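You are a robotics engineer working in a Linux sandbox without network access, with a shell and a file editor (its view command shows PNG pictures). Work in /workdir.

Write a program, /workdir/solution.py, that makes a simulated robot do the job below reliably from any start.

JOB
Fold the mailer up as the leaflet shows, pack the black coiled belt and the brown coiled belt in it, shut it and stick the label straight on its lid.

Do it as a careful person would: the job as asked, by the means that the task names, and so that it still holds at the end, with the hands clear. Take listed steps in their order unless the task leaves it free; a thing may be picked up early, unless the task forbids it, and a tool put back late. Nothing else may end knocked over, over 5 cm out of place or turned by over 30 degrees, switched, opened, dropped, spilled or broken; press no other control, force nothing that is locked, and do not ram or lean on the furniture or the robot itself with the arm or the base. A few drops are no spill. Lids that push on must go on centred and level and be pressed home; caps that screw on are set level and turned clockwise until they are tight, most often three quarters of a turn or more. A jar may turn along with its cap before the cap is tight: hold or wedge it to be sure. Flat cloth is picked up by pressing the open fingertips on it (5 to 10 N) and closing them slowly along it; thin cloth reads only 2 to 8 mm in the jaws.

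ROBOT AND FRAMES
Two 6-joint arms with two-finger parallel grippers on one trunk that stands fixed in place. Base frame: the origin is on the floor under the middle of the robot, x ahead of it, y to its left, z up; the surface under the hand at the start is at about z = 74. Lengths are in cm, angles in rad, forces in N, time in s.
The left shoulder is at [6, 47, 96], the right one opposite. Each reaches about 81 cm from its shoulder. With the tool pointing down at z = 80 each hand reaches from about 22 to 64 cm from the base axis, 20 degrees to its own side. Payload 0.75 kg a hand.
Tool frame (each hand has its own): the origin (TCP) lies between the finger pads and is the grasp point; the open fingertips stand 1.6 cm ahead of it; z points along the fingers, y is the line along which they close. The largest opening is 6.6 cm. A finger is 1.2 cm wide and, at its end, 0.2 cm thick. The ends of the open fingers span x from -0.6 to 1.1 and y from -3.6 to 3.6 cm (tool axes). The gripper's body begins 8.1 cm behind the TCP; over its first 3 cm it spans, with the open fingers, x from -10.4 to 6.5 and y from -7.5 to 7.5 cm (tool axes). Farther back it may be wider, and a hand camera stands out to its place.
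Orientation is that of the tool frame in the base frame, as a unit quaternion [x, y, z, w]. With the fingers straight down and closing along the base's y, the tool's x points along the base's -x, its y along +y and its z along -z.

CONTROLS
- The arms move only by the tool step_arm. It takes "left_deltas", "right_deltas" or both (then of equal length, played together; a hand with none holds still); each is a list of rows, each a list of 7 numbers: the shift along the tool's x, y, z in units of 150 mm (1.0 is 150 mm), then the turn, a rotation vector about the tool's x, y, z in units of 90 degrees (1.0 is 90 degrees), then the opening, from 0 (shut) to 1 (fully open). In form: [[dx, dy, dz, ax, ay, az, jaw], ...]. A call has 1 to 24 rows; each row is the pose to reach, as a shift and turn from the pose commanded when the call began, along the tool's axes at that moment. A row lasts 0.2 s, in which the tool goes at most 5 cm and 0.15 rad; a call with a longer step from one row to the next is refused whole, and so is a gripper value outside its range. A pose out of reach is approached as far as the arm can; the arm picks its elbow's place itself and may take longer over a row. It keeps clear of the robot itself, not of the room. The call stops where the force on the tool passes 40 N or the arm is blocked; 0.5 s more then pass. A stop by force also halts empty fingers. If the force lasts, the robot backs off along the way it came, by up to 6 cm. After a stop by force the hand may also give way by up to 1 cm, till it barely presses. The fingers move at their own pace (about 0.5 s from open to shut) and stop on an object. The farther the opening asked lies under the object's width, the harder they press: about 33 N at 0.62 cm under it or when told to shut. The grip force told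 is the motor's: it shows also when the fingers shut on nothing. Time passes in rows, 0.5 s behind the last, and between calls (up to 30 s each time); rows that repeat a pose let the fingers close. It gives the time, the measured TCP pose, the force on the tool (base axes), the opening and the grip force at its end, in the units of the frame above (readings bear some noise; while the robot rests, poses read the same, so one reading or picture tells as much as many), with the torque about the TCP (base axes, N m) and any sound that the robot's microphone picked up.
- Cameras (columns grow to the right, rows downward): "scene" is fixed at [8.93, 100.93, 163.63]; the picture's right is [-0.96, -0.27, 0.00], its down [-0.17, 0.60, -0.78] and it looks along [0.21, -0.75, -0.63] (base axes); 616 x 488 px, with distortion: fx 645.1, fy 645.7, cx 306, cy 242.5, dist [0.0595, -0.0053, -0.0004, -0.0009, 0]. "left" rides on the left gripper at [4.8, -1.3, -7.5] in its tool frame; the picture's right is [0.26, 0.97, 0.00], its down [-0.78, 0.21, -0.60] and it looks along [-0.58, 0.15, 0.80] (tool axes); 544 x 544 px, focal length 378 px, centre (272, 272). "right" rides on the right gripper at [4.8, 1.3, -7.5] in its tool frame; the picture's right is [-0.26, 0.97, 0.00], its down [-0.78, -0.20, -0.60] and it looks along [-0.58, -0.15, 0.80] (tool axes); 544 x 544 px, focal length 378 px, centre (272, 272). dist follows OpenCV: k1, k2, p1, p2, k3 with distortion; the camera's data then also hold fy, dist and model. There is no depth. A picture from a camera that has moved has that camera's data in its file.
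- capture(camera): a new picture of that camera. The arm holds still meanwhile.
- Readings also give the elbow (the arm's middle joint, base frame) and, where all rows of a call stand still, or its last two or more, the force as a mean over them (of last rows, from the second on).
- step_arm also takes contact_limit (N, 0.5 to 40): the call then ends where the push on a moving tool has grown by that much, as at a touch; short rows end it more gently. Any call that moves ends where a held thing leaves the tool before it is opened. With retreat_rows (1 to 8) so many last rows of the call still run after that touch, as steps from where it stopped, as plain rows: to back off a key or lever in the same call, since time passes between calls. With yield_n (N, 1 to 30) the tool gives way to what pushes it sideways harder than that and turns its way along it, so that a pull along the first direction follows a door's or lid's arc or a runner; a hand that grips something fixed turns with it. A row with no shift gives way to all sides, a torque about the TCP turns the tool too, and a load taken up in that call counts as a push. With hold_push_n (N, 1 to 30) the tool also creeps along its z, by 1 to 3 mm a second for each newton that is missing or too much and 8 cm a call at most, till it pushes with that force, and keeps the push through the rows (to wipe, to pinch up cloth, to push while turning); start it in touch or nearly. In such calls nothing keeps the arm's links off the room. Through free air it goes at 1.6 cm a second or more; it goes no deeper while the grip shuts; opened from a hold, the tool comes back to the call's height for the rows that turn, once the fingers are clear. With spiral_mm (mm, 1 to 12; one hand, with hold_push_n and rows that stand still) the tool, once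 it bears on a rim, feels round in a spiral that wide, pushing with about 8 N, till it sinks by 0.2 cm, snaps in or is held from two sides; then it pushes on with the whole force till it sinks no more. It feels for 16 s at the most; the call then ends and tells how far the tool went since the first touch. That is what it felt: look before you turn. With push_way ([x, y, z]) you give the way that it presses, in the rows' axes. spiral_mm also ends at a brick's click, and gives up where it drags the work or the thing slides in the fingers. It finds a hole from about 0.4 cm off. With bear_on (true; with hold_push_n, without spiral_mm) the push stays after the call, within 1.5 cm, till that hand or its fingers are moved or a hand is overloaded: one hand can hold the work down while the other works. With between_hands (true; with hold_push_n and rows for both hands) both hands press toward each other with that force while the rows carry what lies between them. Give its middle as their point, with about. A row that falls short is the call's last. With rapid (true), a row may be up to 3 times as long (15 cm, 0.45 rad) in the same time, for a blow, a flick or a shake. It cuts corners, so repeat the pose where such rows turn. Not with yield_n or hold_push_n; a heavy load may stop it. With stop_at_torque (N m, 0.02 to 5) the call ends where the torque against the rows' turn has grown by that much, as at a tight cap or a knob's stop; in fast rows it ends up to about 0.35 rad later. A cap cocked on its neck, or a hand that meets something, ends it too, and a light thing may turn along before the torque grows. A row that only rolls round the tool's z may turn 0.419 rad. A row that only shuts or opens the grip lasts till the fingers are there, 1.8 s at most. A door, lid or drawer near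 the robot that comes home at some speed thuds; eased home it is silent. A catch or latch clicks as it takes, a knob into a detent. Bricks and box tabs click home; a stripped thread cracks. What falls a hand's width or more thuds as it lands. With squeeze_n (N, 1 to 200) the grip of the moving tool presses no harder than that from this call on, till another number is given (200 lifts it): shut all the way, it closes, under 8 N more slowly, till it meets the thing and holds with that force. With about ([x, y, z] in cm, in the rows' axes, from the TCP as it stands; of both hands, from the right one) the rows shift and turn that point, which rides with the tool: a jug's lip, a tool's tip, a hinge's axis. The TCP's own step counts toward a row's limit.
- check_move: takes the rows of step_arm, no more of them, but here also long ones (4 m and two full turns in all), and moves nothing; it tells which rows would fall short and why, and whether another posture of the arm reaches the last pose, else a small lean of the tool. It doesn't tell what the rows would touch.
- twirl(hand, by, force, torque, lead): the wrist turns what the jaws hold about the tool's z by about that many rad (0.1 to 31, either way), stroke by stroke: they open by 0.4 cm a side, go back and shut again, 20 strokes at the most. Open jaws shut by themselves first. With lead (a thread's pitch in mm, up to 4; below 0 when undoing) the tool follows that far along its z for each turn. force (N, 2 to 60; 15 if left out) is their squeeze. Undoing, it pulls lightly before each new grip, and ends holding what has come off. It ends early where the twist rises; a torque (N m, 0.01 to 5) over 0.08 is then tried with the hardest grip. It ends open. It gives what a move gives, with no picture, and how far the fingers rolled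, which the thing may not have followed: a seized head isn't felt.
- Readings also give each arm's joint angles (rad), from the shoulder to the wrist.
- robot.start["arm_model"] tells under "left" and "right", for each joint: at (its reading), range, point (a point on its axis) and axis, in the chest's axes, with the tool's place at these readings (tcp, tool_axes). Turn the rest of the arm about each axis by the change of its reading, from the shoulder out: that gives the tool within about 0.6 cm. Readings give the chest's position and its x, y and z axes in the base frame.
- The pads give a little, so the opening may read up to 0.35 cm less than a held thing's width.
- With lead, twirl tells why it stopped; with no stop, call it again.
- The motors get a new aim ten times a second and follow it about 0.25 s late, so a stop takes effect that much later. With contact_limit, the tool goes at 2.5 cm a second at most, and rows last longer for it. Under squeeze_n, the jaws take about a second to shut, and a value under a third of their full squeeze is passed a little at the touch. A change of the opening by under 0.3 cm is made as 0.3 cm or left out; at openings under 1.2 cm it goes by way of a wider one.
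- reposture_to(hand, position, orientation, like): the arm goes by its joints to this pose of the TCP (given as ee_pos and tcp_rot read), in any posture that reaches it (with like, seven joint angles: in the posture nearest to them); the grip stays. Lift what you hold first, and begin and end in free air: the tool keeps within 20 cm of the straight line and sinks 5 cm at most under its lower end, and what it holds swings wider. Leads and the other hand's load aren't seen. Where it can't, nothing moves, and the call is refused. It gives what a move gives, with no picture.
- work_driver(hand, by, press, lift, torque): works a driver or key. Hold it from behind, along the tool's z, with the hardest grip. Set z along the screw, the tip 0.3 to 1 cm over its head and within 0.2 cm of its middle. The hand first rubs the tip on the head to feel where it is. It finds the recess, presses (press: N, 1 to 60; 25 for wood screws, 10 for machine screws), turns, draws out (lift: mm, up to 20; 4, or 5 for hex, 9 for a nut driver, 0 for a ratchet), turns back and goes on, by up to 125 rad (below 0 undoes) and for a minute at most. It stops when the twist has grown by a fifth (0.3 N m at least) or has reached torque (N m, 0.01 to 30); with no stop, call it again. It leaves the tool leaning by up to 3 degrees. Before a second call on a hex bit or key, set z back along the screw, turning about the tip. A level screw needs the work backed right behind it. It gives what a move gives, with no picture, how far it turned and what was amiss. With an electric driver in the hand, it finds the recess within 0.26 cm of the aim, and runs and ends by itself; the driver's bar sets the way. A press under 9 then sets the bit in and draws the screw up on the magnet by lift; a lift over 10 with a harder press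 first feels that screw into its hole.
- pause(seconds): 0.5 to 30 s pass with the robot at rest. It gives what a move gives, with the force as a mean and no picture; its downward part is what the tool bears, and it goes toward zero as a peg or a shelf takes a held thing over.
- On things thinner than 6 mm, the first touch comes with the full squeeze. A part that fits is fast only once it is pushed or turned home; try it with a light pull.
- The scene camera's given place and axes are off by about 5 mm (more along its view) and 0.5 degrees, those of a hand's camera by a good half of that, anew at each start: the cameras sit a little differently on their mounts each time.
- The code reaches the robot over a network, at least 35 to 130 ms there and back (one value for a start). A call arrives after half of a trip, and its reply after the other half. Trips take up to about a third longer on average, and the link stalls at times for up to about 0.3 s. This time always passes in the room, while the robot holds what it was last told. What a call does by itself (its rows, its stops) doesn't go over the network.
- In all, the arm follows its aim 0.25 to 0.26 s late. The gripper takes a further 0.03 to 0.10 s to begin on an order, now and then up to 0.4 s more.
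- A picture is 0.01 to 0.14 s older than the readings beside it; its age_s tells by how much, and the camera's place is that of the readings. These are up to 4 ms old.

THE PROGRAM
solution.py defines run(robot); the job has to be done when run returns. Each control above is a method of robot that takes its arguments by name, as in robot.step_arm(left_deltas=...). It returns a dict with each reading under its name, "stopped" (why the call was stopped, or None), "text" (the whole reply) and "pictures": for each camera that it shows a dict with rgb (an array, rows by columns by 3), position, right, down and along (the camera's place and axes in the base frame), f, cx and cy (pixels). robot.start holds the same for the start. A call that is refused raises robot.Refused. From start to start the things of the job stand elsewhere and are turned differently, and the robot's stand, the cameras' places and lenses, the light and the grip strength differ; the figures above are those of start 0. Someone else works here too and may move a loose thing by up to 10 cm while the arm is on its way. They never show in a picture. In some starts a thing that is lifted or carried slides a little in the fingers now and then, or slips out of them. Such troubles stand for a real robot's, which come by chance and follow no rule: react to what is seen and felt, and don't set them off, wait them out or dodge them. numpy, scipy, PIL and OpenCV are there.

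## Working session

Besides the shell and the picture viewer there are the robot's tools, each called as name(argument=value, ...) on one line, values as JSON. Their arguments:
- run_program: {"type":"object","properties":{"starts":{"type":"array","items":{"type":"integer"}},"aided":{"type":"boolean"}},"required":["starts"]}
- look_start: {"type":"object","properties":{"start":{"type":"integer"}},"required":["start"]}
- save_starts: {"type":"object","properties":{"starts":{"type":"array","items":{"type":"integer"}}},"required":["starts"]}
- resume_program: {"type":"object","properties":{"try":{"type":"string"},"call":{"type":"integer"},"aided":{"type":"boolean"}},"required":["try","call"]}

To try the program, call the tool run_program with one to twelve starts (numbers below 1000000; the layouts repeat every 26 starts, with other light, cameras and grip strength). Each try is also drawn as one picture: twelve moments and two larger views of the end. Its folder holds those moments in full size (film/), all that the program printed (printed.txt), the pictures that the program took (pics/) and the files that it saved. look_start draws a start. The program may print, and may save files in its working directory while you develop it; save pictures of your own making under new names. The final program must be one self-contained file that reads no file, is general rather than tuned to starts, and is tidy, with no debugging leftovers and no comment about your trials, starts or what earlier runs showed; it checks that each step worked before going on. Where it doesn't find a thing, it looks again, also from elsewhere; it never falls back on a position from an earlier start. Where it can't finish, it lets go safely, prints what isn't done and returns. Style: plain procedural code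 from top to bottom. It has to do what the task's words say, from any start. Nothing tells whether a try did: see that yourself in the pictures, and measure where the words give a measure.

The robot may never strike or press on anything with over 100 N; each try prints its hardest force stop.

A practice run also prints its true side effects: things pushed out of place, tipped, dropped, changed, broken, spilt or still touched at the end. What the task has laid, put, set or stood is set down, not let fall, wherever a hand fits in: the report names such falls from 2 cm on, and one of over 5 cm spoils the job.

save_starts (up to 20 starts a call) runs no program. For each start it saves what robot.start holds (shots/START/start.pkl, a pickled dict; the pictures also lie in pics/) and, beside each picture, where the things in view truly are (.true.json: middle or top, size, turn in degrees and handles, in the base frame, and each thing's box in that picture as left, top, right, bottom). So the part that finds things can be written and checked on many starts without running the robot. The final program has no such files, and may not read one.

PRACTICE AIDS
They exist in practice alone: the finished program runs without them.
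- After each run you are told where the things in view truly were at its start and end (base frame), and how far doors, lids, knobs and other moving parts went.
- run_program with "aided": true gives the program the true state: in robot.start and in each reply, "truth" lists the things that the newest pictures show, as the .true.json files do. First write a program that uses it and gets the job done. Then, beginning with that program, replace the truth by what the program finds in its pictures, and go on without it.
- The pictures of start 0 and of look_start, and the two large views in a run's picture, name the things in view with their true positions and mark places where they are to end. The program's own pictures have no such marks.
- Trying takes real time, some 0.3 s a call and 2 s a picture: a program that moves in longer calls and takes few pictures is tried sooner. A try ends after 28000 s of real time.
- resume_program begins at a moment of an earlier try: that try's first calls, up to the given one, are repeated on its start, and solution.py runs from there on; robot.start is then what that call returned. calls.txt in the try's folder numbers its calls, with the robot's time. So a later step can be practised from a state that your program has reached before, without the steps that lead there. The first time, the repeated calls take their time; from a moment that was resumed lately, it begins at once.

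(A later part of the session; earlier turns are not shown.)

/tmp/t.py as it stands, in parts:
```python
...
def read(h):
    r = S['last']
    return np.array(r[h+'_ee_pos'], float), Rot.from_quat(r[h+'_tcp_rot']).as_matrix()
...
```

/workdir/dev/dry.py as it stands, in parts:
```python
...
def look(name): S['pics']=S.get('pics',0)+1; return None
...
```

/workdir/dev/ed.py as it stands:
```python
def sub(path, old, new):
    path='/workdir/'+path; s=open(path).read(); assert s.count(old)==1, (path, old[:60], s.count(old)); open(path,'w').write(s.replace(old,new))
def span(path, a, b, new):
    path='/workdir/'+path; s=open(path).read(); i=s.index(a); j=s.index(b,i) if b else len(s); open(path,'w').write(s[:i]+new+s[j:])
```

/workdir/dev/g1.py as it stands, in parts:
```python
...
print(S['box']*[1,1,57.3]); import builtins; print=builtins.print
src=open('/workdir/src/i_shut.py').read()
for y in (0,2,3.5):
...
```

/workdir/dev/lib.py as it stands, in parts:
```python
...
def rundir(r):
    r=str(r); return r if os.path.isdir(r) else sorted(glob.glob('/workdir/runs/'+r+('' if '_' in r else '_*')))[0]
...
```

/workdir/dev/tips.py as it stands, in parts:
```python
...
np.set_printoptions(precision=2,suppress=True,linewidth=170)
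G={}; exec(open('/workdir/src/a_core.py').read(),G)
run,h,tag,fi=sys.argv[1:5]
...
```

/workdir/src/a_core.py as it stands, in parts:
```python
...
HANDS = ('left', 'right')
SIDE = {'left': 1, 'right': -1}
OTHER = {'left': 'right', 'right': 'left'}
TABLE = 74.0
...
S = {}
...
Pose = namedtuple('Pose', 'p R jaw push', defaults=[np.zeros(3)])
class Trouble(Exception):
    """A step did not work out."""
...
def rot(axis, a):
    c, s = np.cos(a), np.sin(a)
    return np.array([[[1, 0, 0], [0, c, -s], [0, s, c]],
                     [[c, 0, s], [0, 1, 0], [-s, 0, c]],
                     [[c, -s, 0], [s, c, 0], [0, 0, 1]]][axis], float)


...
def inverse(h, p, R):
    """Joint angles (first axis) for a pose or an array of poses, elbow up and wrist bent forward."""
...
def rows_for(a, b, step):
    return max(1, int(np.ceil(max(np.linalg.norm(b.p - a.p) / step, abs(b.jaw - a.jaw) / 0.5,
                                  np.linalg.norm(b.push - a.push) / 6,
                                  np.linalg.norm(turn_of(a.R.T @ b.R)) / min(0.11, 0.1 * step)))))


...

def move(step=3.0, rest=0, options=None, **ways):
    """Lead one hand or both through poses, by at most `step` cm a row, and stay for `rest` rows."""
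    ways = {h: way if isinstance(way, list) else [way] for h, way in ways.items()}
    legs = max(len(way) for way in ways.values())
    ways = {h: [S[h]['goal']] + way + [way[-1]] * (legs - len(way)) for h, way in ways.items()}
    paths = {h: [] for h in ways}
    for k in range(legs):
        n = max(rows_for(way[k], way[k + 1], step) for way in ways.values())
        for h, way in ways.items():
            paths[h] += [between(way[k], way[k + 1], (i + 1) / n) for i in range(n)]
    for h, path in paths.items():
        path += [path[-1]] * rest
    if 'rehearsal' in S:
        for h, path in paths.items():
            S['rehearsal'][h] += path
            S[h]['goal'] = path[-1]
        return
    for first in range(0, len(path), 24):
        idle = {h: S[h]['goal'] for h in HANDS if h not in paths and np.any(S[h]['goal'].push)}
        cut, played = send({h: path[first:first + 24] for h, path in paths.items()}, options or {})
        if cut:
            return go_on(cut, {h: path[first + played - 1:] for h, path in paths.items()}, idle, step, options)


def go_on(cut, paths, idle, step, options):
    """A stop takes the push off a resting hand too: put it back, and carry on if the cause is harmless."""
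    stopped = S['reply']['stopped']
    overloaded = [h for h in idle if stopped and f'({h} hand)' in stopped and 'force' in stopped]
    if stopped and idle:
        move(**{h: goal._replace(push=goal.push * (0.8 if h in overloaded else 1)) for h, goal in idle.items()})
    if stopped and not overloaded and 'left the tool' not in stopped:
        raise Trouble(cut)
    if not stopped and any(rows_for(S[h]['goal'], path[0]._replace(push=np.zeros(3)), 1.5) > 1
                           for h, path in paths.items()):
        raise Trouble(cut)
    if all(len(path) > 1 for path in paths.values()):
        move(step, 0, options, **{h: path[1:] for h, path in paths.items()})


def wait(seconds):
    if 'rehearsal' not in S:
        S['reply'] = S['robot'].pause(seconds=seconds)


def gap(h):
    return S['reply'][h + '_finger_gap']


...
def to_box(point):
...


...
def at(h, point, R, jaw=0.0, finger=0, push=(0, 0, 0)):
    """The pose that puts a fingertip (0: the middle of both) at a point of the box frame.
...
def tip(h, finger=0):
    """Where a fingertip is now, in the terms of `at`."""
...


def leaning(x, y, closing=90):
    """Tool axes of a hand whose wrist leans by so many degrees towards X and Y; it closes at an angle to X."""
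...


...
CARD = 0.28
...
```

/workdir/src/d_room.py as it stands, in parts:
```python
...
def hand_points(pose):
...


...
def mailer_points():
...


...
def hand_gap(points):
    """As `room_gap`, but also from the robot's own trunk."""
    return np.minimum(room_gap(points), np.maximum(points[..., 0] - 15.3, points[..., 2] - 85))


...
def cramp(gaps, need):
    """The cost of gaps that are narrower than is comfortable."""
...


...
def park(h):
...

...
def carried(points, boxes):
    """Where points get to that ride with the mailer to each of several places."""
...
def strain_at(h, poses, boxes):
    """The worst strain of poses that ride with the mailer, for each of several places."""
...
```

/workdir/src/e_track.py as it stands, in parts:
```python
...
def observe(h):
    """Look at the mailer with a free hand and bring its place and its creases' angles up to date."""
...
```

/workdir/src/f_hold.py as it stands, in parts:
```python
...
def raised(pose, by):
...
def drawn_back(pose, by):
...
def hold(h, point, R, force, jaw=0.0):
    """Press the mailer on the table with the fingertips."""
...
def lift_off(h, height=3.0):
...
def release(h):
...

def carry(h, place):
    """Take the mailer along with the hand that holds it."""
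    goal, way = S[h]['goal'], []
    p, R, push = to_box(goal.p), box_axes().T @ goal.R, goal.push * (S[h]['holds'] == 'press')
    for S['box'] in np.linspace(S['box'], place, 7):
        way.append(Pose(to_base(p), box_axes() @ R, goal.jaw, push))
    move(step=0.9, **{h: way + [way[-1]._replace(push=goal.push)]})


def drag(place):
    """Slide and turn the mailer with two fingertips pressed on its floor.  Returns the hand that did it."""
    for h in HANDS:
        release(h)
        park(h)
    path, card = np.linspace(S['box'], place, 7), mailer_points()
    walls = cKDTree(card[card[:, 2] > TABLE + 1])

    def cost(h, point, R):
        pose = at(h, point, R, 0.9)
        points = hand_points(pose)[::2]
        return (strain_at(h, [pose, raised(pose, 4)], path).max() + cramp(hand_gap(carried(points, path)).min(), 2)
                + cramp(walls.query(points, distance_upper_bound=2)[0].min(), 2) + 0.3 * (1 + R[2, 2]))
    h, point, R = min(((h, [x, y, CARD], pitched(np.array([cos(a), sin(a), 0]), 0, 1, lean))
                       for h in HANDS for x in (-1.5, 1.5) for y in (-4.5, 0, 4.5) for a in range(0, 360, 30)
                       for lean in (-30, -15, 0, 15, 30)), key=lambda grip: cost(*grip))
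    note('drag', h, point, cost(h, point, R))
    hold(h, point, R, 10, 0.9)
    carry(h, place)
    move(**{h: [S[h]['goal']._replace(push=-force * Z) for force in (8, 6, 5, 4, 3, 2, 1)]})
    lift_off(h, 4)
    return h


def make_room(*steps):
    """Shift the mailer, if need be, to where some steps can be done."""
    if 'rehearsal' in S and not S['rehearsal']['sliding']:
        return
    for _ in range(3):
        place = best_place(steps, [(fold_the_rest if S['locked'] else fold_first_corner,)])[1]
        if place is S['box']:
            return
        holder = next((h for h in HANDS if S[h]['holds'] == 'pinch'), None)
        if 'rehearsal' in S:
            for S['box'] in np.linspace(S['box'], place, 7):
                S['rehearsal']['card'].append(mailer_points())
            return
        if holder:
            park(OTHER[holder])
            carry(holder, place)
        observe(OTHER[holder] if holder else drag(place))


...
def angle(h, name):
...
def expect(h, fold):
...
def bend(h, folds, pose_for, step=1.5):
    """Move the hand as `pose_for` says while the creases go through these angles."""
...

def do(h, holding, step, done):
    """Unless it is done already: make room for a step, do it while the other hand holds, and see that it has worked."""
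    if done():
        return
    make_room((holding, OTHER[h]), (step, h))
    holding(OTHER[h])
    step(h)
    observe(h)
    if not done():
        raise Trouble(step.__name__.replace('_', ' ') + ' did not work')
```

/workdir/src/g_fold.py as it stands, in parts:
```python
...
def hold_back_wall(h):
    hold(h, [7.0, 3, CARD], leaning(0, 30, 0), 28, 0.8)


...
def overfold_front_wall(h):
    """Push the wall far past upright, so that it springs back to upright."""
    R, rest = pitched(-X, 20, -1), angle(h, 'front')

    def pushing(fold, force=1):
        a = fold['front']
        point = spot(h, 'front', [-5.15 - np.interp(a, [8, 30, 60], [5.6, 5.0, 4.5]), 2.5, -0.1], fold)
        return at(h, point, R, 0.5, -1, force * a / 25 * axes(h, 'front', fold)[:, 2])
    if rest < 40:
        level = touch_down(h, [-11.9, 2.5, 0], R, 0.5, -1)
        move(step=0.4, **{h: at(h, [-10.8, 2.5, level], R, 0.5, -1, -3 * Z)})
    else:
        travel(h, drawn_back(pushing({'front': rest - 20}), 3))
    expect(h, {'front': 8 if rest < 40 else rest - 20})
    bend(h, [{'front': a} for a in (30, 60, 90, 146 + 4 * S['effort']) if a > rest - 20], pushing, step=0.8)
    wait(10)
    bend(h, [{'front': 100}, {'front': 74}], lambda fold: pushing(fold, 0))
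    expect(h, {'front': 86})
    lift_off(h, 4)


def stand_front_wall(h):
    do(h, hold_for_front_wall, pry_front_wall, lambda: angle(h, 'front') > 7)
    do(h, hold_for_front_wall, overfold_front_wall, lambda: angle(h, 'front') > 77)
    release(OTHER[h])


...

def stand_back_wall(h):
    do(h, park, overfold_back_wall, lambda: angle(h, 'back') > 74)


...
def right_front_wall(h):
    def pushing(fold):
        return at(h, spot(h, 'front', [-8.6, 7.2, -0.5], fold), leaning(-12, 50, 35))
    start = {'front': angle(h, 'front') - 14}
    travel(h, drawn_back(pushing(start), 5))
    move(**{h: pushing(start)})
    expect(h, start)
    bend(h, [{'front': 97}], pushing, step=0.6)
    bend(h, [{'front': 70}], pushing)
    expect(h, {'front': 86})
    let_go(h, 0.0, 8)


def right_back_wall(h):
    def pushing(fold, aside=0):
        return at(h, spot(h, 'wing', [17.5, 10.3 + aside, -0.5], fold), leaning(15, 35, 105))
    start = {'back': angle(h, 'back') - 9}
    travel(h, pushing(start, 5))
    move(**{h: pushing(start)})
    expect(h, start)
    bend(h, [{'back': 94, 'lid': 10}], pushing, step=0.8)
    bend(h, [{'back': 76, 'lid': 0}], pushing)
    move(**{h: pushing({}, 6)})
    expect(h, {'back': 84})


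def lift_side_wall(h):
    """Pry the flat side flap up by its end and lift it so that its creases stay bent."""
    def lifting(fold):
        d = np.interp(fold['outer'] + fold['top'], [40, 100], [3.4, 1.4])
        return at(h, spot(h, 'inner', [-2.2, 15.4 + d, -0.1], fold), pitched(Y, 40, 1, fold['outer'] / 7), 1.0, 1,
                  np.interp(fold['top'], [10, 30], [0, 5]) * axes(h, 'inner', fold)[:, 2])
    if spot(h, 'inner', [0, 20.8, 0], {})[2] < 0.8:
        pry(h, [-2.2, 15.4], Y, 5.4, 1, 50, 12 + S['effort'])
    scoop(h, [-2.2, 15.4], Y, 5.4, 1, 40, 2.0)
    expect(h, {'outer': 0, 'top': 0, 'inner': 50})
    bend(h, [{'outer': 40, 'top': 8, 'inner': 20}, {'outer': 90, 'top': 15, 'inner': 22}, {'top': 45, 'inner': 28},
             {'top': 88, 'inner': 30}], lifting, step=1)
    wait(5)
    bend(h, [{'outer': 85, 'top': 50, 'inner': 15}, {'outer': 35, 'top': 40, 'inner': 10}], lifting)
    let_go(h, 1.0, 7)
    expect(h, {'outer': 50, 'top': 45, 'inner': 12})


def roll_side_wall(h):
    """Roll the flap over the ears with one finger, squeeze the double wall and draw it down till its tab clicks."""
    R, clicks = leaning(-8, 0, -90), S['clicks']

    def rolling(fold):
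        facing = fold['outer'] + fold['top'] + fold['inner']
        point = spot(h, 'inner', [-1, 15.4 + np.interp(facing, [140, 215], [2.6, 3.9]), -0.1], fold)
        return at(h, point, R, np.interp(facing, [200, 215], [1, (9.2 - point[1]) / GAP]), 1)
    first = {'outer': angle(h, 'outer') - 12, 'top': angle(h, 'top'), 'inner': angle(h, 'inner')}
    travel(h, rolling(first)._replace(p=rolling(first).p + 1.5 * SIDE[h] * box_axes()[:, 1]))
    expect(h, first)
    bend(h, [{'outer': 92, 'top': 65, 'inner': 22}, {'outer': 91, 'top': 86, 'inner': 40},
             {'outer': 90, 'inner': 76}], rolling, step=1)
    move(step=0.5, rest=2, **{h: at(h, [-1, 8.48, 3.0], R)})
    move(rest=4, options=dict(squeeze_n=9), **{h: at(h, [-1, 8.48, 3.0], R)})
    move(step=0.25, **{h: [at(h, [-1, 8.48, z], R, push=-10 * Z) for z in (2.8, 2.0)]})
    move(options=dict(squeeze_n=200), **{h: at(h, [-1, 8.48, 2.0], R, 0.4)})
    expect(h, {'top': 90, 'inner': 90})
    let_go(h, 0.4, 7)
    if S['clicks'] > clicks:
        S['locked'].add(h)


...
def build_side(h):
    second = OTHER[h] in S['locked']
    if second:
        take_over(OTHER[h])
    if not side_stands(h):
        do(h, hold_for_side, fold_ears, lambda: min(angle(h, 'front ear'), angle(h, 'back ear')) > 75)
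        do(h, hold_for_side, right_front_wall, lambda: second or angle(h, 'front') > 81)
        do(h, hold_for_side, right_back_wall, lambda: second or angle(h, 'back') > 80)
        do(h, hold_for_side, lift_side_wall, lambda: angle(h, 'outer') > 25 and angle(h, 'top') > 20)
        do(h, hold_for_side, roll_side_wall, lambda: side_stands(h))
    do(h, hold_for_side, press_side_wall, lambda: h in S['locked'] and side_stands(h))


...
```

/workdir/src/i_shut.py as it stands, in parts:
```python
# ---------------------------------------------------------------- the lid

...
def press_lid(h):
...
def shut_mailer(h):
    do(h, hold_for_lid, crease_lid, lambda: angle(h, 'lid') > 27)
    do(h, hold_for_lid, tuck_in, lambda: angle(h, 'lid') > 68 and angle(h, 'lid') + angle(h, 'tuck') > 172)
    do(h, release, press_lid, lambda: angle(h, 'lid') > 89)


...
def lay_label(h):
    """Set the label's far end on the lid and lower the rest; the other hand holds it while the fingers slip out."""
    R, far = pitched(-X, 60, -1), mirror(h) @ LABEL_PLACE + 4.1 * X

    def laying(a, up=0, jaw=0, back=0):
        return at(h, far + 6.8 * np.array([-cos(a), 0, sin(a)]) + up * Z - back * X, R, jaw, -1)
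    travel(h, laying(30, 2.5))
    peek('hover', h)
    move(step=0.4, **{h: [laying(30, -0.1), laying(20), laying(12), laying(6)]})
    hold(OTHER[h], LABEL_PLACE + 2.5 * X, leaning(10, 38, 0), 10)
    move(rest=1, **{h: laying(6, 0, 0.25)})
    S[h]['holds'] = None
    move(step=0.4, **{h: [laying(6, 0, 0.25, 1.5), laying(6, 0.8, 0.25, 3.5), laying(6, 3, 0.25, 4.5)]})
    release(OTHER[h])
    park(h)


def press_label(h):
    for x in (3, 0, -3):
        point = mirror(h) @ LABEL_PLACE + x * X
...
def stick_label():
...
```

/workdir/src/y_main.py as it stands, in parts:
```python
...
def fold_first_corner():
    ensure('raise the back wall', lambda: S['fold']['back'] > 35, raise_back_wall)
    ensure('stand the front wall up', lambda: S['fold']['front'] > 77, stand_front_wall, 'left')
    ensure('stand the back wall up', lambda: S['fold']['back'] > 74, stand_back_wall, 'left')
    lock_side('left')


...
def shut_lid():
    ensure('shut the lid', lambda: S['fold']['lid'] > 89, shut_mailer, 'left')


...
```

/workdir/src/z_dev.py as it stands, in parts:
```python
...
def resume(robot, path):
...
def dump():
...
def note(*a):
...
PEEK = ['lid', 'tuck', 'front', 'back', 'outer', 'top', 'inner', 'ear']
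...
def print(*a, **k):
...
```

resume_program(try="074_start22", call=354, aided=true)

```text
start 22: the program ran to its end; ended at 853 s after 24 calls; force stops 0; side effects: pk box right side is still touched; pk box right inner is still touched; pk box left side is still touched; pk box left inner is still touched; picture: runs/075_start22/film.png
truly, at the start (base frame, cm): mailer middle [35.8, 5.5, 74.1], turned -59.0 degrees; coiled belt middle [27.1, 32.4, 74.9], turned -81.0 degrees; mailer inside top [36.2, 5.7, 74.3], turned -59.0 degrees; coiled belt middle [55.5, 34.0, 74.9], turned 162.0 degrees; label middle [29.9, -32.8, 81.5], turned -90.0 degrees; mailer front wall middle [28.9, 1.2, 74.1], turned to 0.0 degrees (shut 90.0, open 0.0); mailer right front ear middle [34.6, -7.9, 74.1], turned to -0.0 degrees (shut 90.0, open 0.0); mailer right outer wall middle [42.0, -4.6, 74.1], turned to -0.0 degrees (shut 90.0, open 0.0); mailer left front ear middle [23.4, 10.5, 74.1], turned to -0.0 degrees (shut 90.0, open 0.0); mailer right wall top middle [43.7, -7.4, 74.1], turned to -0.0 degrees (shut 90.0, open 0.0); mailer right inner wall middle [45.4, -10.1, 74.1], turned to -0.0 degrees (shut 90.0, open 0.0); mailer left outer wall middle [29.7, 15.5, 74.1], turned to -0.0 degrees (shut 90.0, open 0.0); mailer back wall middle [42.7, 9.7, 74.1], turned to -0.0 degrees (shut 90.0, open 0.0); mailer right back ear middle [48.2, 0.4, 74.1], turned to 0.0 degrees (shut 90.0, open 0.0); mailer left wall top middle [28.0, 18.3, 74.1], turned to -0.0 degrees (shut 90.0, open 0.0); mailer left back ear middle [37.0, 18.8, 74.1], turned to 0.0 degrees (shut 90.0, open 0.0)
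truly, at the end (base frame, cm): mailer middle [41.9, 5.7, 74.5], turned -83.0 degrees; coiled belt middle [27.1, 32.5, 74.9], turned -82.0 degrees; mailer inside top [42.3, 5.7, 74.6], turned -83.0 degrees; coiled belt middle [55.5, 34.0, 74.9], turned 162.0 degrees; label middle [29.9, -32.8, 81.5], turned -90.0 degrees; mailer right inner wall middle [43.0, -2.3, 78.1], turned to 110.7 degrees (shut 90.0, open 0.0); mailer right outer wall middle [43.0, -3.0, 77.8], turned to 90.0 degrees (shut 90.0, open 0.0); mailer right wall top middle [43.0, -2.5, 80.8], turned to 69.3 degrees (shut 90.0, open 0.0); mailer left wall top middle [40.8, 14.2, 80.1], turned to 89.6 degrees (shut 90.0, open 0.0); mailer left inner wall middle [40.9, 13.8, 77.2], turned to 90.9 degrees (shut 90.0, open 0.0); mailer left outer wall middle [40.8, 14.5, 77.1], turned to 90.4 degrees (shut 90.0, open 0.0); mailer right back ear middle [45.9, -2.3, 77.7], turned to 89.5 degrees (shut 90.0, open 0.0); mailer left back ear middle [43.8, 14.6, 77.0], turned to 90.0 degrees (shut 90.0, open 0.0); mailer left lid wing middle [46.0, 16.5, 85.0], turned to 1.4 degrees (shut 90.0, open 0.0); mailer front wall middle [36.7, 5.1, 77.4], turned to 88.8 degrees (shut 90.0, open 0.0); mailer right lid wing middle [48.6, -3.0, 85.8], turned to -1.4 degrees (shut 90.0, open 0.0)
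truly, parts that move: mailer front wall turns from 90 (shut) to 0 (open) degrees: 0 at the start, 0 to 141.1 on the way, 88.8 at the end; mailer right front ear turns from 90 (shut) to 0 (open) degrees: -0 at the start, -13 to 140.7 on the way, 89.5 at the end; mailer right outer wall turns from 90 (shut) to 0 (open) degrees: -0 at the start, -0.2 to 90.5 on the way, 90 at the end; mailer left front ear turns from 90 (shut) to 0 (open) degrees: -0 at the start, -13 to 139.8 on the way, 89.4 at the end; mailer right wall top turns from 90 (shut) to 0 (open) degrees: -0 at the start, -0.1 to 98.9 on the way, 69.3 at the end; mailer right inner wall turns from 90 (shut) to 0 (open) degrees: -0 at the start, -0.2 to 110.7 on the way, 110.7 at the end; mailer left outer wall turns from 90 (shut) to 0 (open) degrees: -0 at the start, -1.1 to 90.9 on the way, 90.4 at the end; mailer back wall turns from 90 (shut) to 0 (open) degrees: -0 at the start, -0 to 143.7 on the way, 88.6 at the end
    peek start front=89 ro=48 rt=56 ri=15 F [ 6.25 -4.98 -2.3 ] gap 6.59 off [-0.01 -0.03  0.08]
    peek {'outer': 92, 'top': 65, 'inner': 22} rfe=89 rbe=89 ro=82 rt=73 ri=18 F [-4.76  5.9   0.7 ] gap 6.59 off [0.2  0.06 0.36]
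    peek {'outer': 91, 'top': 86, 'inner': 40} front=89 rfe=90 rbe=90 ro=90 rt=92 ri=25 F [-3.61  4.85  3.  ] gap 4.38 off [ 0.34 -0.16  0.51]
    peek {'outer': 90, 'top': 86, 'inner': 58} front=89 rbe=90 ro=90 rt=99 ri=41 F [ 4.89 -5.37  1.2 ] gap 3.71 off [ 0.09 -0.12  0.07]
    peek {'outer': 90, 'top': 86, 'inner': 76} front=89 rbe=90 ro=90 rt=99 ri=57 F [ 2.34 -3.71 -3.4 ] gap 2.37 off [ 0.02 -0.21  0.37]
    peek squeezed front=89 rbe=90 ro=90 rt=71 ri=109 F [ 5.72 -7.68 -4.6 ] gap 0.83 off [ 0.11 -0.11  0.11]
    peek lifted front=89 rbe=90 ro=90 rt=70 ri=110 F [ 7.05 -7.8  -6.7 ] gap 0.83 off [-0.   -0.1  -0.26]
    peek lifted front=89 rbe=90 ro=90 rt=69 ri=111 F [ 6.07 -8.04 -9.7 ] gap 0.83 off [-0.   -0.15 -0.43]
clicks 0
```

resume_program(try="074_start2", call=530, aided=true)

```text
start 2: the program crashed; ended at 1363 s after 37 calls; force stops 0; side effects: pk box right roll is still touched; picture: runs/076_start2/film.png
truly, at the start (base frame, cm): mailer middle [25.0, 2.1, 74.1], turned -92.0 degrees; coiled belt middle [50.4, 24.0, 74.9], turned 82.0 degrees; mailer inside top [25.4, 2.1, 74.3], turned -92.0 degrees; coiled belt middle [40.7, 21.7, 74.9], turned 128.0 degrees; label middle [32.5, -27.9, 81.5], turned -67.0 degrees; mailer right back ear middle [32.6, -8.9, 74.1], turned to 0.0 degrees (shut 90.0, open 0.0); mailer right lid wing middle [40.7, -8.2, 74.1], turned to 0.0 degrees (shut 90.0, open 0.0); mailer back wall middle [33.1, 1.9, 74.1], turned to -0.0 degrees (shut 90.0, open 0.0); mailer right outer wall middle [24.6, -9.7, 74.1], turned to -0.0 degrees (shut 90.0, open 0.0); mailer left back ear middle [33.3, 12.6, 74.1], turned to 0.0 degrees (shut 90.0, open 0.0); mailer left lid wing middle [41.4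, 11.4, 74.1], turned to 0.0 degrees (shut 90.0, open 0.0); mailer right wall top middle [24.5, -13.0, 74.1], turned to -0.0 degrees (shut 90.0, open 0.0); mailer lid middle [41.0, 1.6, 74.1], turned to -0.0 degrees (shut 90.0, open 0.0); mailer right inner wall middle [24.4, -16.2, 74.1], turned to -0.0 degrees (shut 90.0, open 0.0); label feeder middle [36.4, -26.2, 77.7], turned -67.0 degrees; mailer left inner wall middle [25.6, 20.4, 74.1], turned to -0.0 degrees (shut 90.0, open 0.0)
truly, at the end (base frame, cm): mailer middle [37.0, 10.3, 74.1], turned -77.0 degrees; label middle [32.5, -27.9, 81.5], turned -67.0 degrees; mailer right wall top middle [39.0, 2.0, 80.0], turned to 94.9 degrees (shut 90.0, open 0.0); mailer right lid wing middle [38.7, 3.2, 77.9], turned to 99.4 degrees (shut 90.0, open 0.0); mailer right outer wall middle [39.0, 1.7, 77.1], turned to 89.6 degrees (shut 90.0, open 0.0); mailer right inner wall middle [38.9, 2.4, 77.1], turned to 84.4 degrees (shut 90.0, open 0.0); mailer right front ear middle [36.1, 1.4, 77.0], turned to 89.4 degrees (shut 90.0, open 0.0); mailer lid middle [37.1, 10.3, 80.0], turned to 89.1 degrees (shut 90.0, open 0.0); mailer tuck flap middle [32.3, 9.2, 77.4], turned to 90.4 degrees (shut 90.0, open 0.0); mailer back wall middle [42.0, 11.5, 77.1], turned to 91.0 degrees (shut 90.0, open 0.0); mailer front wall middle [32.0, 9.1, 77.1], turned to 89.3 degrees (shut 90.0, open 0.0); mailer left wall top middle [35.1, 18.6, 80.1], turned to 85.9 degrees (shut 90.0, open 0.0); mailer left lid wing middle [35.4, 17.5, 77.9], turned to 99.3 degrees (shut 90.0, open 0.0); mailer left inner wall middle [35.2, 18.3, 77.2], turned to 93.4 degrees (shut 90.0, open 0.0); mailer left outer wall middle [35.0, 18.9, 77.1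], turned to 89.5 degrees (shut 90.0, open 0.0); coiled belt middle [38.4, 35.8, 74.9], turned -130.0 degrees
truly, parts that move: mailer right back ear turns from 90 (shut) to 0 (open) degrees: 0 at the start, -16.4 to 153 on the way, 89.5 at the end; mailer right lid wing turns from 90 (shut) to 0 (open) degrees: 0 at the start, -2.7 to 167.2 on the way, 99.4 at the end; mailer back wall turns from 90 (shut) to 0 (open) degrees: -0 at the start, -0 to 143.5 on the way, 91 at the end; mailer right outer wall turns from 90 (shut) to 0 (open) degrees: -0 at the start, -0.1 to 90.5 on the way, 89.6 at the end; mailer left back ear turns from 90 (shut) to 0 (open) degrees: 0 at the start, -65.8 to 148.6 on the way, 89.4 at the end; mailer left lid wing turns from 90 (shut) to 0 (open) degrees: 0 at the start, 0 to 166.9 on the way, 99.3 at the end; mailer right wall top turns from 90 (shut) to 0 (open) degrees: -0 at the start, -0 to 99.3 on the way, 94.9 at the end; mailer lid turns from 90 (shut) to 0 (open) degrees: -0 at the start, -9.4 to 89.2 on the way, 89.1 at the end
[-0.25  0.68  2.8 ] gap 5.11 off [-0.04  0.24 -0.09]
    peek pressed lid=51 tuck=73 F [ 3.61 -6.33 -1.1 ] gap 4.83 off [-0.14  0.02 -0.12]
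    peek bent lid=54 tuck=114 F [-1.89 -4.38  0.8 ] gap 3.4 off [-0.01  0.02  0.08]
    peek in lid=71 tuck=114 F [-1.78 -1.83  4.2 ] gap 3.4 off [ 0.   -0.06  0.1 ]
    peek down lid=89 tuck=90 F [ 2.43 -1.    4.6 ] gap 5.2 off [ 0.42  0.39 -0.27]
shut_mailer t=1363 #564 moved [0. 0. 0.] | lw=99 rw=99 

Traceback (most recent call last):
  File "solution.py", line 1987, in run
    shut_mailer('left'); stick_label()
                         ~~~~~~~~~~~^^
  File "solution.py", line 1742, in stick_label
    observe('right')
    ~~~~~~~^^^^^^^^^
  File "solution.py", line 993, in observe
    track([watch(h, middle, box_axes() @ mirror(h) @ way, 31) for way in ([-0.42, 0.2, 0.88], [-0.12, 0.74, 0.66])])
           ~~~~~^^^^^^^^^^^^^^^^^^^^^^^^^^^^^^^^^^^^^^^^^^^^^
  File "solution.py", line 979, in watch
    travel(h, poses[few[np.argmin(costs[few] + 2 * crowding(h)([poses[i] for i in few]))]])
    ~~~~~~^^^^^^^^^^^^^^^^^^^^^^^^^^^^^^^^^^^^^^^^^^^^^^^^^^^^^^^^^^^^^^^^^^^^^^^^^^^^^^^^^
  File "solution.py", line 893, in travel
    move(step=4, **{h: [way for way in (a, *leg(h, a, b)[1:-1:2], b, pose) if way is not first]})
    ~~~~^^^^^^^^^^^^^^^^^^^^^^^^^^^^^^^^^^^^^^^^^^^^^^^^^^^^^^^^^^^^^^^^^^^^^^^^^^^^^^^^^^^^^^^^^
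  File "solution.py", line 226, in move
    cut, played = send({h: path[first:first + 24] for h, path in paths.items()}, options or {})
                  ~~~~^^^^^^^^^^^^^^^^^^^^^^^^^^^^^^^^^^^^^^^^^^^^^^^^^^^^^^^^^^^^^^^^^^^^^^^^^
  File "solution.py", line 1878, in send
    out = _send(paths, options); reply = S['reply']
  File "solution.py", line 193, in send
    reply = S['reply'] = S['robot'].step_arm(**rows, **options)
                         ~~~~~~~~~~~~~~~~~~~^^^^^^^^^^^^^^^^^^^
  File "solution.py", line 1864, in step_arm
    def step_arm(s, **k): return s._note(s.r.step_arm(**k))
                                         ~~~~~~~~~~~~^^^^^
Refused: row 1 steps farther than a row can; nothing moved
```

```bash
cd /workdir; cut -c1-220 runs/074_start0/out.txt | head -24; grep -c . runs/074_start0/out.txt; python3 - <<'E'
exec(open('/workdir/dev/lib.py').read())
import builtins; print=builtins.print
M=pickle.load(open(rundir('074_start0')+'/moves.pkl','rb'))
n=0
for i,m in enumerate(M):
    e=m['left']
    if e['stopped']:
        n+=1
        if n<4:
            print(e['call'],e['tag'],e['stopped'][:400]); p,R=e['read']; print(p,R[:,2],R[:,0],inverse('left',p,R)); pts=hand_points(Pose(p,R,1.)); print(pts[pts[:,0].argmin()], 'wrist',p-20*R[:,2]); print('other',m['right']['read'][0])
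E
for k in 1 3 5; do echo == $k; cut -c1-200 runs/074_start$k/out.txt | tail -32; done
```

```text
    calibrate/calibrate calibrated 0.45
  >> pick_up_back_wall ('left',) [34.6  6.5  3.6] 0.14
    raise_back_wall/drag drag left [-1.5, -4.5, 0.28] 0.0
  ** drag/hold t=140 left hand out of reach, approach : row 1 (row 1: the arm would meet the robot's body; short by 0.5 cm and
  ** drag/hold t=141 left hand out of reach, approach : row 1 (row 1: the arm would meet the robot's body; short by 1.1 cm and
  ** drag/hold t=142 left hand out of reach, approach : row 1 (row 1: the arm would meet the robot's body; short by 1.1 cm and
  ** drag/hold t=142 left hand out of reach, approach : row 1 (row 1: the arm would meet the robot's body; short by 1.1 cm and
  ** drag/hold t=143 left hand out of reach, approach : row 1 (row 1: the arm would meet the robot's body; short by 1.1 cm and
  ** drag/hold t=144 left hand out of reach, approach : row 1 (row 1: the arm would meet the robot's body; short by 1.1 cm and
  ** drag/hold t=145 left hand out of reach, approach : row 1 (row 1: the arm would meet the robot's body; short by 1.1 cm and
  ** drag/hold t=146 left hand out of reach, approach : row 1 (row 1: the arm would meet the robot's body; short by 1.1 cm and
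  ** drag/hold t=146 left hand out of reach, approach : row 1 (row 1: the arm would meet the robot's body; short by 1.1 cm and
  ** drag/hold t=147 left hand out of reach, approach : row 1 (row 1: the arm would meet the robot's body; short by 1.1 cm and
  ** drag/hold t=148 left hand out of reach, approach : row 1 (row 1: the arm would meet the robot's body; short by 1.1 cm and
  ** drag/hold t=149 left hand out of reach, approach : row 1 (row 1: the arm would meet the robot's body; short by 1.1 cm and
  ** drag/hold t=149 left hand out of reach, approach : row 1 (row 1: the arm would meet the robot's body; short by 1.1 cm and
  ** drag/hold t=150 left hand out of reach, approach : row 1 (row 1: the arm would meet the robot's body; short by 1.1 cm and
  ** drag/hold t=151 left hand out of reach, approach : row 1 (row 1: the arm would meet the robot's body; short by 1.1 cm and
  ** drag/hold t=152 left hand out of reach, approach : row 1 (row 1: the arm would meet the robot's body; short by 1.2 cm and
  ** drag/hold t=152 left hand out of reach, approach : row 1 (row 1: the arm would meet the robot's body; short by 1.2 cm and
  ** drag/hold t=153 left hand out of reach, approach : row 1 (row 1: the arm would meet the robot's body; short by 1.1 cm and
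  ** drag/hold t=154 left hand out of reach, approach : row 1 (row 1: the arm would meet the robot's body; short by 1.1 cm and
  ** drag/hold t=155 left hand out of reach, approach : row 1 (row 1: the arm would meet the robot's body; short by 1.1 cm and
  ** drag/hold t=156 left hand out of reach, approach : row 1 (row 1: the arm would meet the robot's body; short by 1.2 cm and
492
67 raise_back_wall/drag/hold row 1 (row 1: the arm would meet the robot's body; short by 0.5 cm and 0.017 rad)
[25.64  0.56 75.61] [ 0.04  0.   -1.  ] [0.35 0.94 0.02] [-1.19  0.79  1.39  0.05  0.94  0.71]
[17.17  0.74 85.55] wrist [24.78  0.54 95.59]
other [ 26.79 -35.83 100.92]
68 raise_back_wall/drag/hold row 1 (row 1: the arm would meet the robot's body; short by 1.1 cm and 0.017 rad)
[25.65  0.56 75.61] [ 0.04  0.   -1.  ] [0.35 0.94 0.02] [-1.19  0.79  1.39  0.05  0.94  0.71]
[17.18  0.74 85.55] wrist [24.79  0.54 95.59]
other [ 26.79 -35.83 100.92]
69 raise_back_wall/drag/hold row 1 (row 1: the arm would meet the robot's body; short by 1.1 cm and 0.017 rad)
[25.65  0.55 75.61] [ 0.04  0.   -1.  ] [0.34 0.94 0.02] [-1.19  0.79  1.39  0.05  0.94  0.71]
[17.18  0.71 85.55] wrist [24.79  0.53 95.59]
other [ 26.79 -35.83 100.92]
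== 1
  >> pick_up_back_wall ('left',) [31.6  5.4 -1.1] 0.0
    raise_back_wall/drag drag right [-1.5, 4.5, 0.28] 0.0
raise_back_wall t=106 #59 moved [  3.4  -4.6 -32.1] |  
  >> pick_up_back_wall ('left',) [31.   6.8 -5.1] 0.02
    raise_back_wall/drag drag left [-1.5, -4.5, 0.28] 0.0
raise_back_wall t=134 #72 moved [  2.3  -4.1 -30.1] |  
  >> pick_up_back_wall ('left',) [30.3  4.7 -3.1] 0.0
    raise_back_wall/drag drag left [-1.5, -4.5, 0.28] 0.0
raise_back_wall t=164 #85 moved [  2.7  -2.4 -31.1] |  
    pick_up_back_wall/pry pry 0.6 11.25 -1.16
  ** touch_down/travel t=185 left hand out of reach, approach : row 7 (row 7: joint 2 at its end (1 is at the shoulder); short by 0.6 
Trying to raise the back wall: row 7 (row 7: joint 2 at its end (1 is at the shoulder); short by 0.6 cm and 0.052 rad)
back_off t=203 #105 moved [-0.1 -0.3 -1. ] |  
  >> pick_up_back_wall ('left',) [30.9  6.  -3.1] 0.0
    raise_back_wall/drag drag left [-1.5, -4.5, 0.28] 0.0
  ** hold/touch_down t=220 stopped in row 4 (left hand) : the force on the tool passed its limit at 40 N (the readings are from 
Trying to raise the back wall: stopped in row 4 (left hand): the force on the tool passed its limit at 40 N (the readings are from after the stop); the commanded pose is now the measured one
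back_off t=235 #118 moved [ 0.5 -1.2  1. ] |  
  >> pick_up_back_wall ('left',) [30.4  6.8 -6.1] 0.01
    raise_back_wall/drag drag left [-1.5, -4.5, 0.28] 0.0
raise_back_wall t=268 #132 moved [  2.6  -1.9 -30.1] |  
  >> pick_up_back_wall ('left',) [31.   6.9 -4.1] 0.0
    raise_back_wall/drag drag left [-1.5, -4.5, 0.28] 0.0
raise_back_wall t=297 #145 moved [  2.1  -0.5 -32.1] |  
  >> pick_up_back_wall ('left',) [31.1  6.4 -4.1] 0.01
    raise_back_wall/drag drag left [-1.5, -4.5, 0.28] 0.0
raise_back_wall t=328 #159 moved [  2.2  -0.3 -32.1] |  
    pick_up_back_wall/pry pry 0.29 45.0 -0.3
  ** touch_down/travel t=351 left hand out of reach, approach : row 7 (row 7: joint 2 at its end (1 is at the shoulder); short by 0.8 
Trying to raise the back wall: row 7 (row 7: joint 2 at its end (1 is at the shoulder); short by 0.8 cm and 0.07 rad)
  ** park/travel t=353 stopped in row 4 (left hand) : the force on the tool passed its limit at 43 N (the readings are from 
TROUBLE stopped in row 4 (left hand): the force on the tool passed its limit at 43 N (the readings are from after the stop); the commanded pose is now the measured one
== 3
    calibrate/calibrate calibrated 0.57
  >> pick_up_back_wall ('left',) [33.5  4.7  4.2] 0.0
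    raise_back_wall/drag drag left [-1.5, 0, 0.28] 0.0
raise_back_wall t=136 #70 moved [ -0.5  -3.6 -36.1] |  
  >> pick_up_back_wall ('left',) [34.   5.1  4.2] 0.0
    raise_back_wall/drag drag left [-1.5, -4.5, 0.28] 0.0
raise_back_wall t=166 #84 moved [  0.   -3.5 -35.1] |  
  >> pick_up_back_wall ('left',) [34.   6.6  1.2] 0.03
    raise_back_wall/drag drag left [-1.5, -4.5, 0.28] 0.0
raise_back_wall t=194 #97 moved [  0.9  -3.6 -31.1] |  
    pick_up_back_wall/pry pry 0.6 11.25 -0.83
  ** touch_down/travel t=214 left hand out of reach, approach : row 8 (row 8: joint 2 at its end (1 is at the shoulder); short by 1.3 
Trying to raise the back wall: row 8 (row 8: joint 2 at its end (1 is at the shoulder); short by 1.3 cm and 0.105 rad)
  ** park/travel t=217 stopped in row 4 (left hand) : the force on the tool passed its limit at 40 N (the readings are from 
TROUBLE stopped in row 4 (left hand): the force on the tool passed its limit at 40 N (the readings are from after the stop); the commanded pose is now the measured one
== 5
  >> fold_ears ('left',) [37.4 -2.1 -8.4] 0.0
    build_side/drag drag left [-1.5, 4.5, 0.28] 0.11
build_side t=466 #196 moved [  0.8   0.6 -13.1] | back=77 
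  >> fold_ears ('left',) [36.2 -3.5 -9.5] 0.0
    build_side/drag drag left [-1.5, 4.5, 0.28] 0.0
build_side t=506 #211 moved [ 1.6  0.7 -9. ] | front=73 
  >> fold_ears ('left',) [37.8 -1.8 -6.5] 0.0
    build_side/drag drag left [-1.5, 4.5, 0.28] 0.0
build_side t=546 #226 moved [ -0.2  -0.5 -12. ] |  
build_side t=603 #246 moved [-0.1 -0.2  0. ] | front=69 back=69 lfe=81 
build_side t=623 #255 moved [ 0.1 -0.1 -1. ] | front=78 
Trying to lock the left wall: right front wall did not work
back_off t=645 #264 moved [0. 0. 0.] |  
  >> right_front_wall ('left',) [39.6 -2.6 -7.5] 0.0
    build_side/drag drag right [-1.5, 0, 0.28] 0.0
build_side t=680 #279 moved [ -1.5   0.4 -11. ] |  
  >> right_front_wall ('left',) [ 37.1  -5.2 -10.5] 0.0
    build_side/drag drag right [-1.5, 0, 0.28] 0.0
build_side t=712 #293 moved [ 0.2  0.3 -6. ] |  
  >> right_front_wall ('left',) [39.3 -9.9  3.6] 0.0
    build_side/drag drag right [-1.5, 0, 0.28] 0.0
build_side t=750 #308 moved [  0.    1.  -15.1] |  
build_side t=788 #323 moved [-0.1 -0.2 -1. ] | front=78 
Trying to lock the left wall: right front wall did not work
back_off t=810 #332 moved [ 0.  -0.1  0. ] |  
build_side t=849 #347 moved [ 0.  -0.1 -1. ] | front=78 
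Trying to lock the left wall: right front wall did not work
back_off t=870 #356 moved [0. 0. 0.] |  
build_side t=909 #371 moved [-0.1 -0.2 -1. ] | front=78 
Trying to lock the left wall: right front wall did not work
back_off t=931 #380 moved [0. 0. 0.] |  
TROUBLE could not lock the left wall
```

```bash
cd /workdir; python3 - <<'E'
exec(open('/workdir/dev/ed.py').read())
sub('src/a_core.py',"""    return max(1, int(np.ceil(max(np.linalg.norm(b.p - a.p) / step, abs(b.jaw - a.jaw) / 0.5,
                                  np.linalg.norm(b.push - a.push) / 6,
""","""    length, push = np.linalg.norm(b.p - a.p), np.linalg.norm(b.push - a.push)
    return max(1, int(np.ceil(max(length / step, length / 4.2 + push / 6, abs(b.jaw - a.jaw) / 0.5,
""")
sub('src/a_core.py',"def move(step=3.0, rest=0, options=None, **ways):","def move(step=3.0, rest=0, options=None, tries=4, **ways):")
sub('src/a_core.py',"""            return go_on(cut, {h: path[first + played - 1:] for h, path in paths.items()}, idle, step, options)


def go_on(cut, paths, idle, step, options):""","""            return go_on(cut, {h: path[first + played - 1:] for h, path in paths.items()}, idle, step, options, tries - 1)


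def go_on(cut, paths, idle, step, options, tries):""")
sub('src/a_core.py',"""    stopped = S['reply']['stopped']
    overloaded""","""    if not tries:
        raise Trouble(cut)
    stopped = S['reply']['stopped']
    overloaded""")
sub('src/a_core.py',"move(**{h: goal._replace(push=goal.push * (0.8 if h in overloaded else 1)) for h, goal in idle.items()})","move(tries=tries, **{h: goal._replace(push=goal.push * (0.8 if h in overloaded else 1)) for h, goal in idle.items()})")
sub('src/a_core.py',"move(step, 0, options, **{h: path[1:]","move(step, 0, options, tries, **{h: path[1:]")
sub('src/d_room.py',"np.maximum(points[..., 0] - 15.3, points[..., 2] - 85)","np.maximum(points[..., 0] - 16.2, points[..., 2] - 87.5)")
span('src/f_hold.py','def carry(h, place):','def make_room(','''def carry(place):
    """Take the mailer along with the hands that hold it."""
    goals = {h: S[h]['goal'] for h in HANDS if S[h]['holds']}
    ways, here = {h: [] for h in goals}, S['box']
    for box in np.linspace(here, place, 7):
        for h, goal in goals.items():
            ways[h].append(Pose(carried(goal.p[None], box[None])[0, 0], rot(2, box[2] - here[2]) @ goal.R, goal.jaw,
                                goal.push * (S[h]['holds'] == 'press')))
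    S['box'] = place
    move(step=0.9, **{h: way + [way[-1]._replace(push=goals[h].push)] for h, way in ways.items()})


def drag(place):
    """Slide and turn the mailer with a fingertip of each hand pressed on its flat parts, if there is room for them."""
    for h in HANDS:
        release(h)
        park(h)
    path, card = np.linspace(S['box'], place, 7), mailer_points()
    walls = cKDTree(card[card[:, 2] > TABLE + 1])

    def cost(h, point, R):
        pose = at(h, point, R)
        points = hand_points(pose)[::2]
        return (strain_at(h, [pose, raised(pose, 4)], path).max() + cramp(hand_gap(carried(points, path)).min(), 2)
                + cramp(walls.query(points, distance_upper_bound=2)[0].min(), 2) - 0.3 * (R[2, 2] + 1) + 1 / point[1]
                + cramp((SIDE[h] * to_box(points)[:, 1]).min(), 1.5))
    grips = {h: min(((h, [x, y, CARD], leaning(ahead, aside, closing))
                     for x in (-3, 0, 3) for y in (6.5, 12, 18)[:3 if angle(h, 'outer') + angle(h, 'inner') < 10 else 1]
                     for ahead in (-25, -8, 10) for aside in (0, 15, 30) for closing in range(-135, 181, 45)),
                    key=lambda grip: cost(*grip)) for h in HANDS}
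    note('drag', *[(grip[1][:2], round(cost(*grip), 1)) for grip in grips.values()])
    if max(cost(*grip) for grip in grips.values()) < 8:
        for grip in grips.values():
            hold(*grip, 10)
        carry(place)
        move(**{h: [S[h]['goal']._replace(push=-force * Z) for force in (8, 6, 5, 4, 3, 2, 1)] for h in HANDS})
        for h in HANDS:
            lift_off(h, 4)
        park('right')


''')
sub('src/f_hold.py',"""            carry(holder, place)
        observe(OTHER[holder] if holder else drag(place))""","""            carry(place)
        else:
            drag(place)
        observe(OTHER[holder or 'right'])""")
sub('src/f_hold.py',"- 0.3 * (R[2, 2] + 1) + 1 / point[1]","+ 0.3 * (R[2, 2] + 1) + 1 / point[1]")
span('src/f_hold.py','def do(h, holding',None,'''def do(h, holding, step, done, *later):
    """Unless it is done already: make room for a step, do it while the other hand holds, and see that it has worked."""
    if done():
        return
    make_room((holding, OTHER[h]), (step, h), *((step, h) for step in later))
    holding(OTHER[h])
    step(h)
    observe(h)
    if not done():
        raise Trouble(step.__name__.replace('_', ' ') + ' did not work')


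''')
sub('src/g_fold.py',"hold(h, [7.0, 3, CARD], leaning(0, 30, 0), 28, 0.8)","hold(h, [7.6, 3, CARD], leaning(0, 30, 0), 28)")
sub('src/g_fold.py',"[5.6, 5.0, 4.5]), 2.5, -0.1]","[5.6, 5.0, 4.5]), -2.2, -0.1]")
sub('src/g_fold.py',"[-11.9, 2.5, 0]","[-11.9, -2.2, 0]")
sub('src/g_fold.py',"[-10.8, 2.5, level]","[-10.8, -2.2, level]")
sub('src/g_fold.py',"146 + 4 * S['effort']","150 + 4 * S['effort']")
sub('src/g_fold.py',"overfold_front_wall, lambda: angle(h, 'front') > 77)","overfold_front_wall, lambda: angle(h, 'front') > 81 - 2 * S['effort'])")
sub('src/y_main.py',"lambda: S['fold']['front'] > 77,","lambda: S['fold']['front'] > 81 - 2 * S['effort'],")
sub('src/g_fold.py',"""def stand_back_wall(h):
    do(h, park, overfold_back_wall, lambda: angle(h, 'back') > 74)""","""def hold_side_flap(h):
    hold(h, [0, 17, CARD], leaning(-8, 25, 90), 24)


def stand_back_wall(h):
    do(h, hold_side_flap, overfold_back_wall, lambda: angle(h, 'back') > 75)
    release(OTHER[h])""")
sub('src/y_main.py',"lambda: S['fold']['back'] > 74,","lambda: S['fold']['back'] > 75,")
sub('src/g_fold.py',"""    bend(h, [{'front': 97}], pushing, step=0.6)
""","""    bend(h, [{'front': 99}], pushing, step=0.6)
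    wait(3 + 8 * S['effort'])
""")
sub('src/g_fold.py',"""    bend(h, [{'back': 94, 'lid': 10}], pushing, step=0.8)
""","""    bend(h, [{'back': 94, 'lid': 10}], pushing, step=0.8)
    wait(1 + 8 * S['effort'])
""")
sub('src/g_fold.py',"expect(h, {'outer': 50, 'top': 45, 'inner': 12})","expect(h, {'outer': 48, 'top': 55, 'inner': 15})")
sub('src/g_fold.py',"""    move(step=0.5, rest=2, **{h: at(h, [-1, 8.48, 3.0], R)})
    move(rest=4, options=dict(squeeze_n=9), **{h: at(h, [-1, 8.48, 3.0], R)})
    move(step=0.25, **{h: [at(h, [-1, 8.48, z], R, push=-10 * Z) for z in (2.8, 2.0)]})
    move(options=dict(squeeze_n=200), **{h: at(h, [-1, 8.48, 2.0], R, 0.4)})
""","""    for level in (2.3, 1.8, 1.4):
        move(step=0.4, rest=2, **{h: [at(h, [-1, 8.2, level - 0.2], R, 0.33), at(h, [-1, 8.48, level + 0.2], R)]})
        note('squeezed', gap(h), tip(h))
        if gap(h) < 1.15 or 'rehearsal' in S:
            break
    move(rest=4, options=dict(squeeze_n=9), **{h: S[h]['goal']})
    move(step=0.25, **{h: [at(h, [-1, 8.48, z], R, push=-10 * Z) for z in (level, level - 0.6)]})
    move(options=dict(squeeze_n=200), **{h: at(h, [-1, 8.48, level], R, 0.4)})
""")
sub('src/g_fold.py',"second or angle(h, 'front') > 81)","second or angle(h, 'front') > 81 - 3 * S['effort'])")
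sub('src/g_fold.py',"second or angle(h, 'back') > 80)","second or angle(h, 'back') > 80 - 3 * S['effort'])")
sub('src/g_fold.py',"lambda: angle(h, 'outer') > 25 and angle(h, 'top') > 20)","lambda: angle(h, 'outer') > 25 and angle(h, 'top') > 20,\n           roll_side_wall, press_side_wall)")
span('src/i_shut.py',"    do(h, release, press_lid","# ------------","""    release(OTHER[h])
    press_lid(h)
    observe(h)


""")
sub('src/y_main.py',"S['fold']['lid'] > 89,","S['fold']['lid'] > 86,")
sub('src/y_main.py',"""    for h in HANDS:
        release(h)
        move(**{h: drawn_back(S[h]['goal'], 3)})
        park(h)
    observe('left')""","""    for h in HANDS:
        for _ in range(3):
            try:
                release(h)
                move(step=1.5, options=dict(squeeze_n=200), **{h: drawn_back(S[h]['goal'], 5)})
                park(h)
                break
            except (Trouble, S['robot'].Refused) as trouble:
                print(f'Backing off: {trouble}')
    observe('left')""")
E
cat > dev/x2.py <<'E'


def run(robot):
    try:
        resume(robot, '/workdir/runs/074_start2/s530.pkl'); park('left'); PEEK[:] = ['lid', 'tuck']
        shut_mailer('left'); stick_label()
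        for h in HANDS: park(h)
        look('scene')
    except Trouble as e: print('TROUBLE', e)
    finally: dump(); import builtins; builtins.print(open('out.txt').read())
E
./build.sh dev/x2.py; (python3 dev/dry.py 1 -v > tmp/d1.txt 2>&1 &); python3 dev/dry.py 2 -v | tail -22; sleep 8; cat tmp/d1.txt
```

```text
== layout 2
  >> belt [50.4 24. ] [57. 38.]
  >> belt [40.7 21.7] [47. 42.]
  >> pick_up_back_wall ('left',) [26.   1.1 -2. ] 0.21
  >> raise_back_wall/drag drag ([3, 18], np.float64(0.1)) ([3, 18], np.float64(0.1))
  >> crease_back_wall ('left',) [46.  11.1 -6. ] 0.01
  >> overfold_back_wall ('left',) [45.   8.1  2. ] 0.0
  >> stand_back_wall/drag drag ([-3, 18], np.float64(0.1)) ([-3, 18], np.float64(0.1))
  >> press_side_wall ('left',) [46.   7.1 -2. ] 0.0
  >> build_side/drag drag ([-3, 18], np.float64(0.1)) ([-3, 18], np.float64(0.1))
  >> fold_ears ('right',) [35.  14.1  6. ] 0.0
  >> press_side_wall ('right',) [43.   6.1 18.1] 0.08
  >> fold_tuck_flap ('right',) [41.   5.1 10. ] 0.0
  >> press_label ('left',) [42.   7.1 18.1] 0.0
  !! HANDS l stand_front_wall/overfold_front_wall 0.8
  !! HANDS r build_side/roll_side_wall 0.5
calls 422 pics 75 time 1197 cpu 59
== layout 1
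  >> pick_up_back_wall ('left',) [27.  -5.6  2.1] 0.05
  >> raise_back_wall/drag drag ([0, 18], np.float64(0.1)) ([0, 18], np.float64(0.1))
  >> crease_back_wall ('left',) [41.   0.4 -9.9] 0.01
  >> overfold_back_wall ('left',) [39.   2.4 -1.9] 0.05
  >> stand_back_wall/drag drag ([-3, 18], np.float64(0.1)) ([-3, 18], np.float64(0.1))
  >> fold_ears ('right',) [39.   8.4  6.1] 0.0
  >> press_label ('left',) [42.   9.4 14.1] 0.0
  !! HANDS l stand_front_wall/overfold_front_wall 0.8
  !! HANDS r build_side/roll_side_wall 0.5
calls 375 pics 65 time 1076 cpu 43
```

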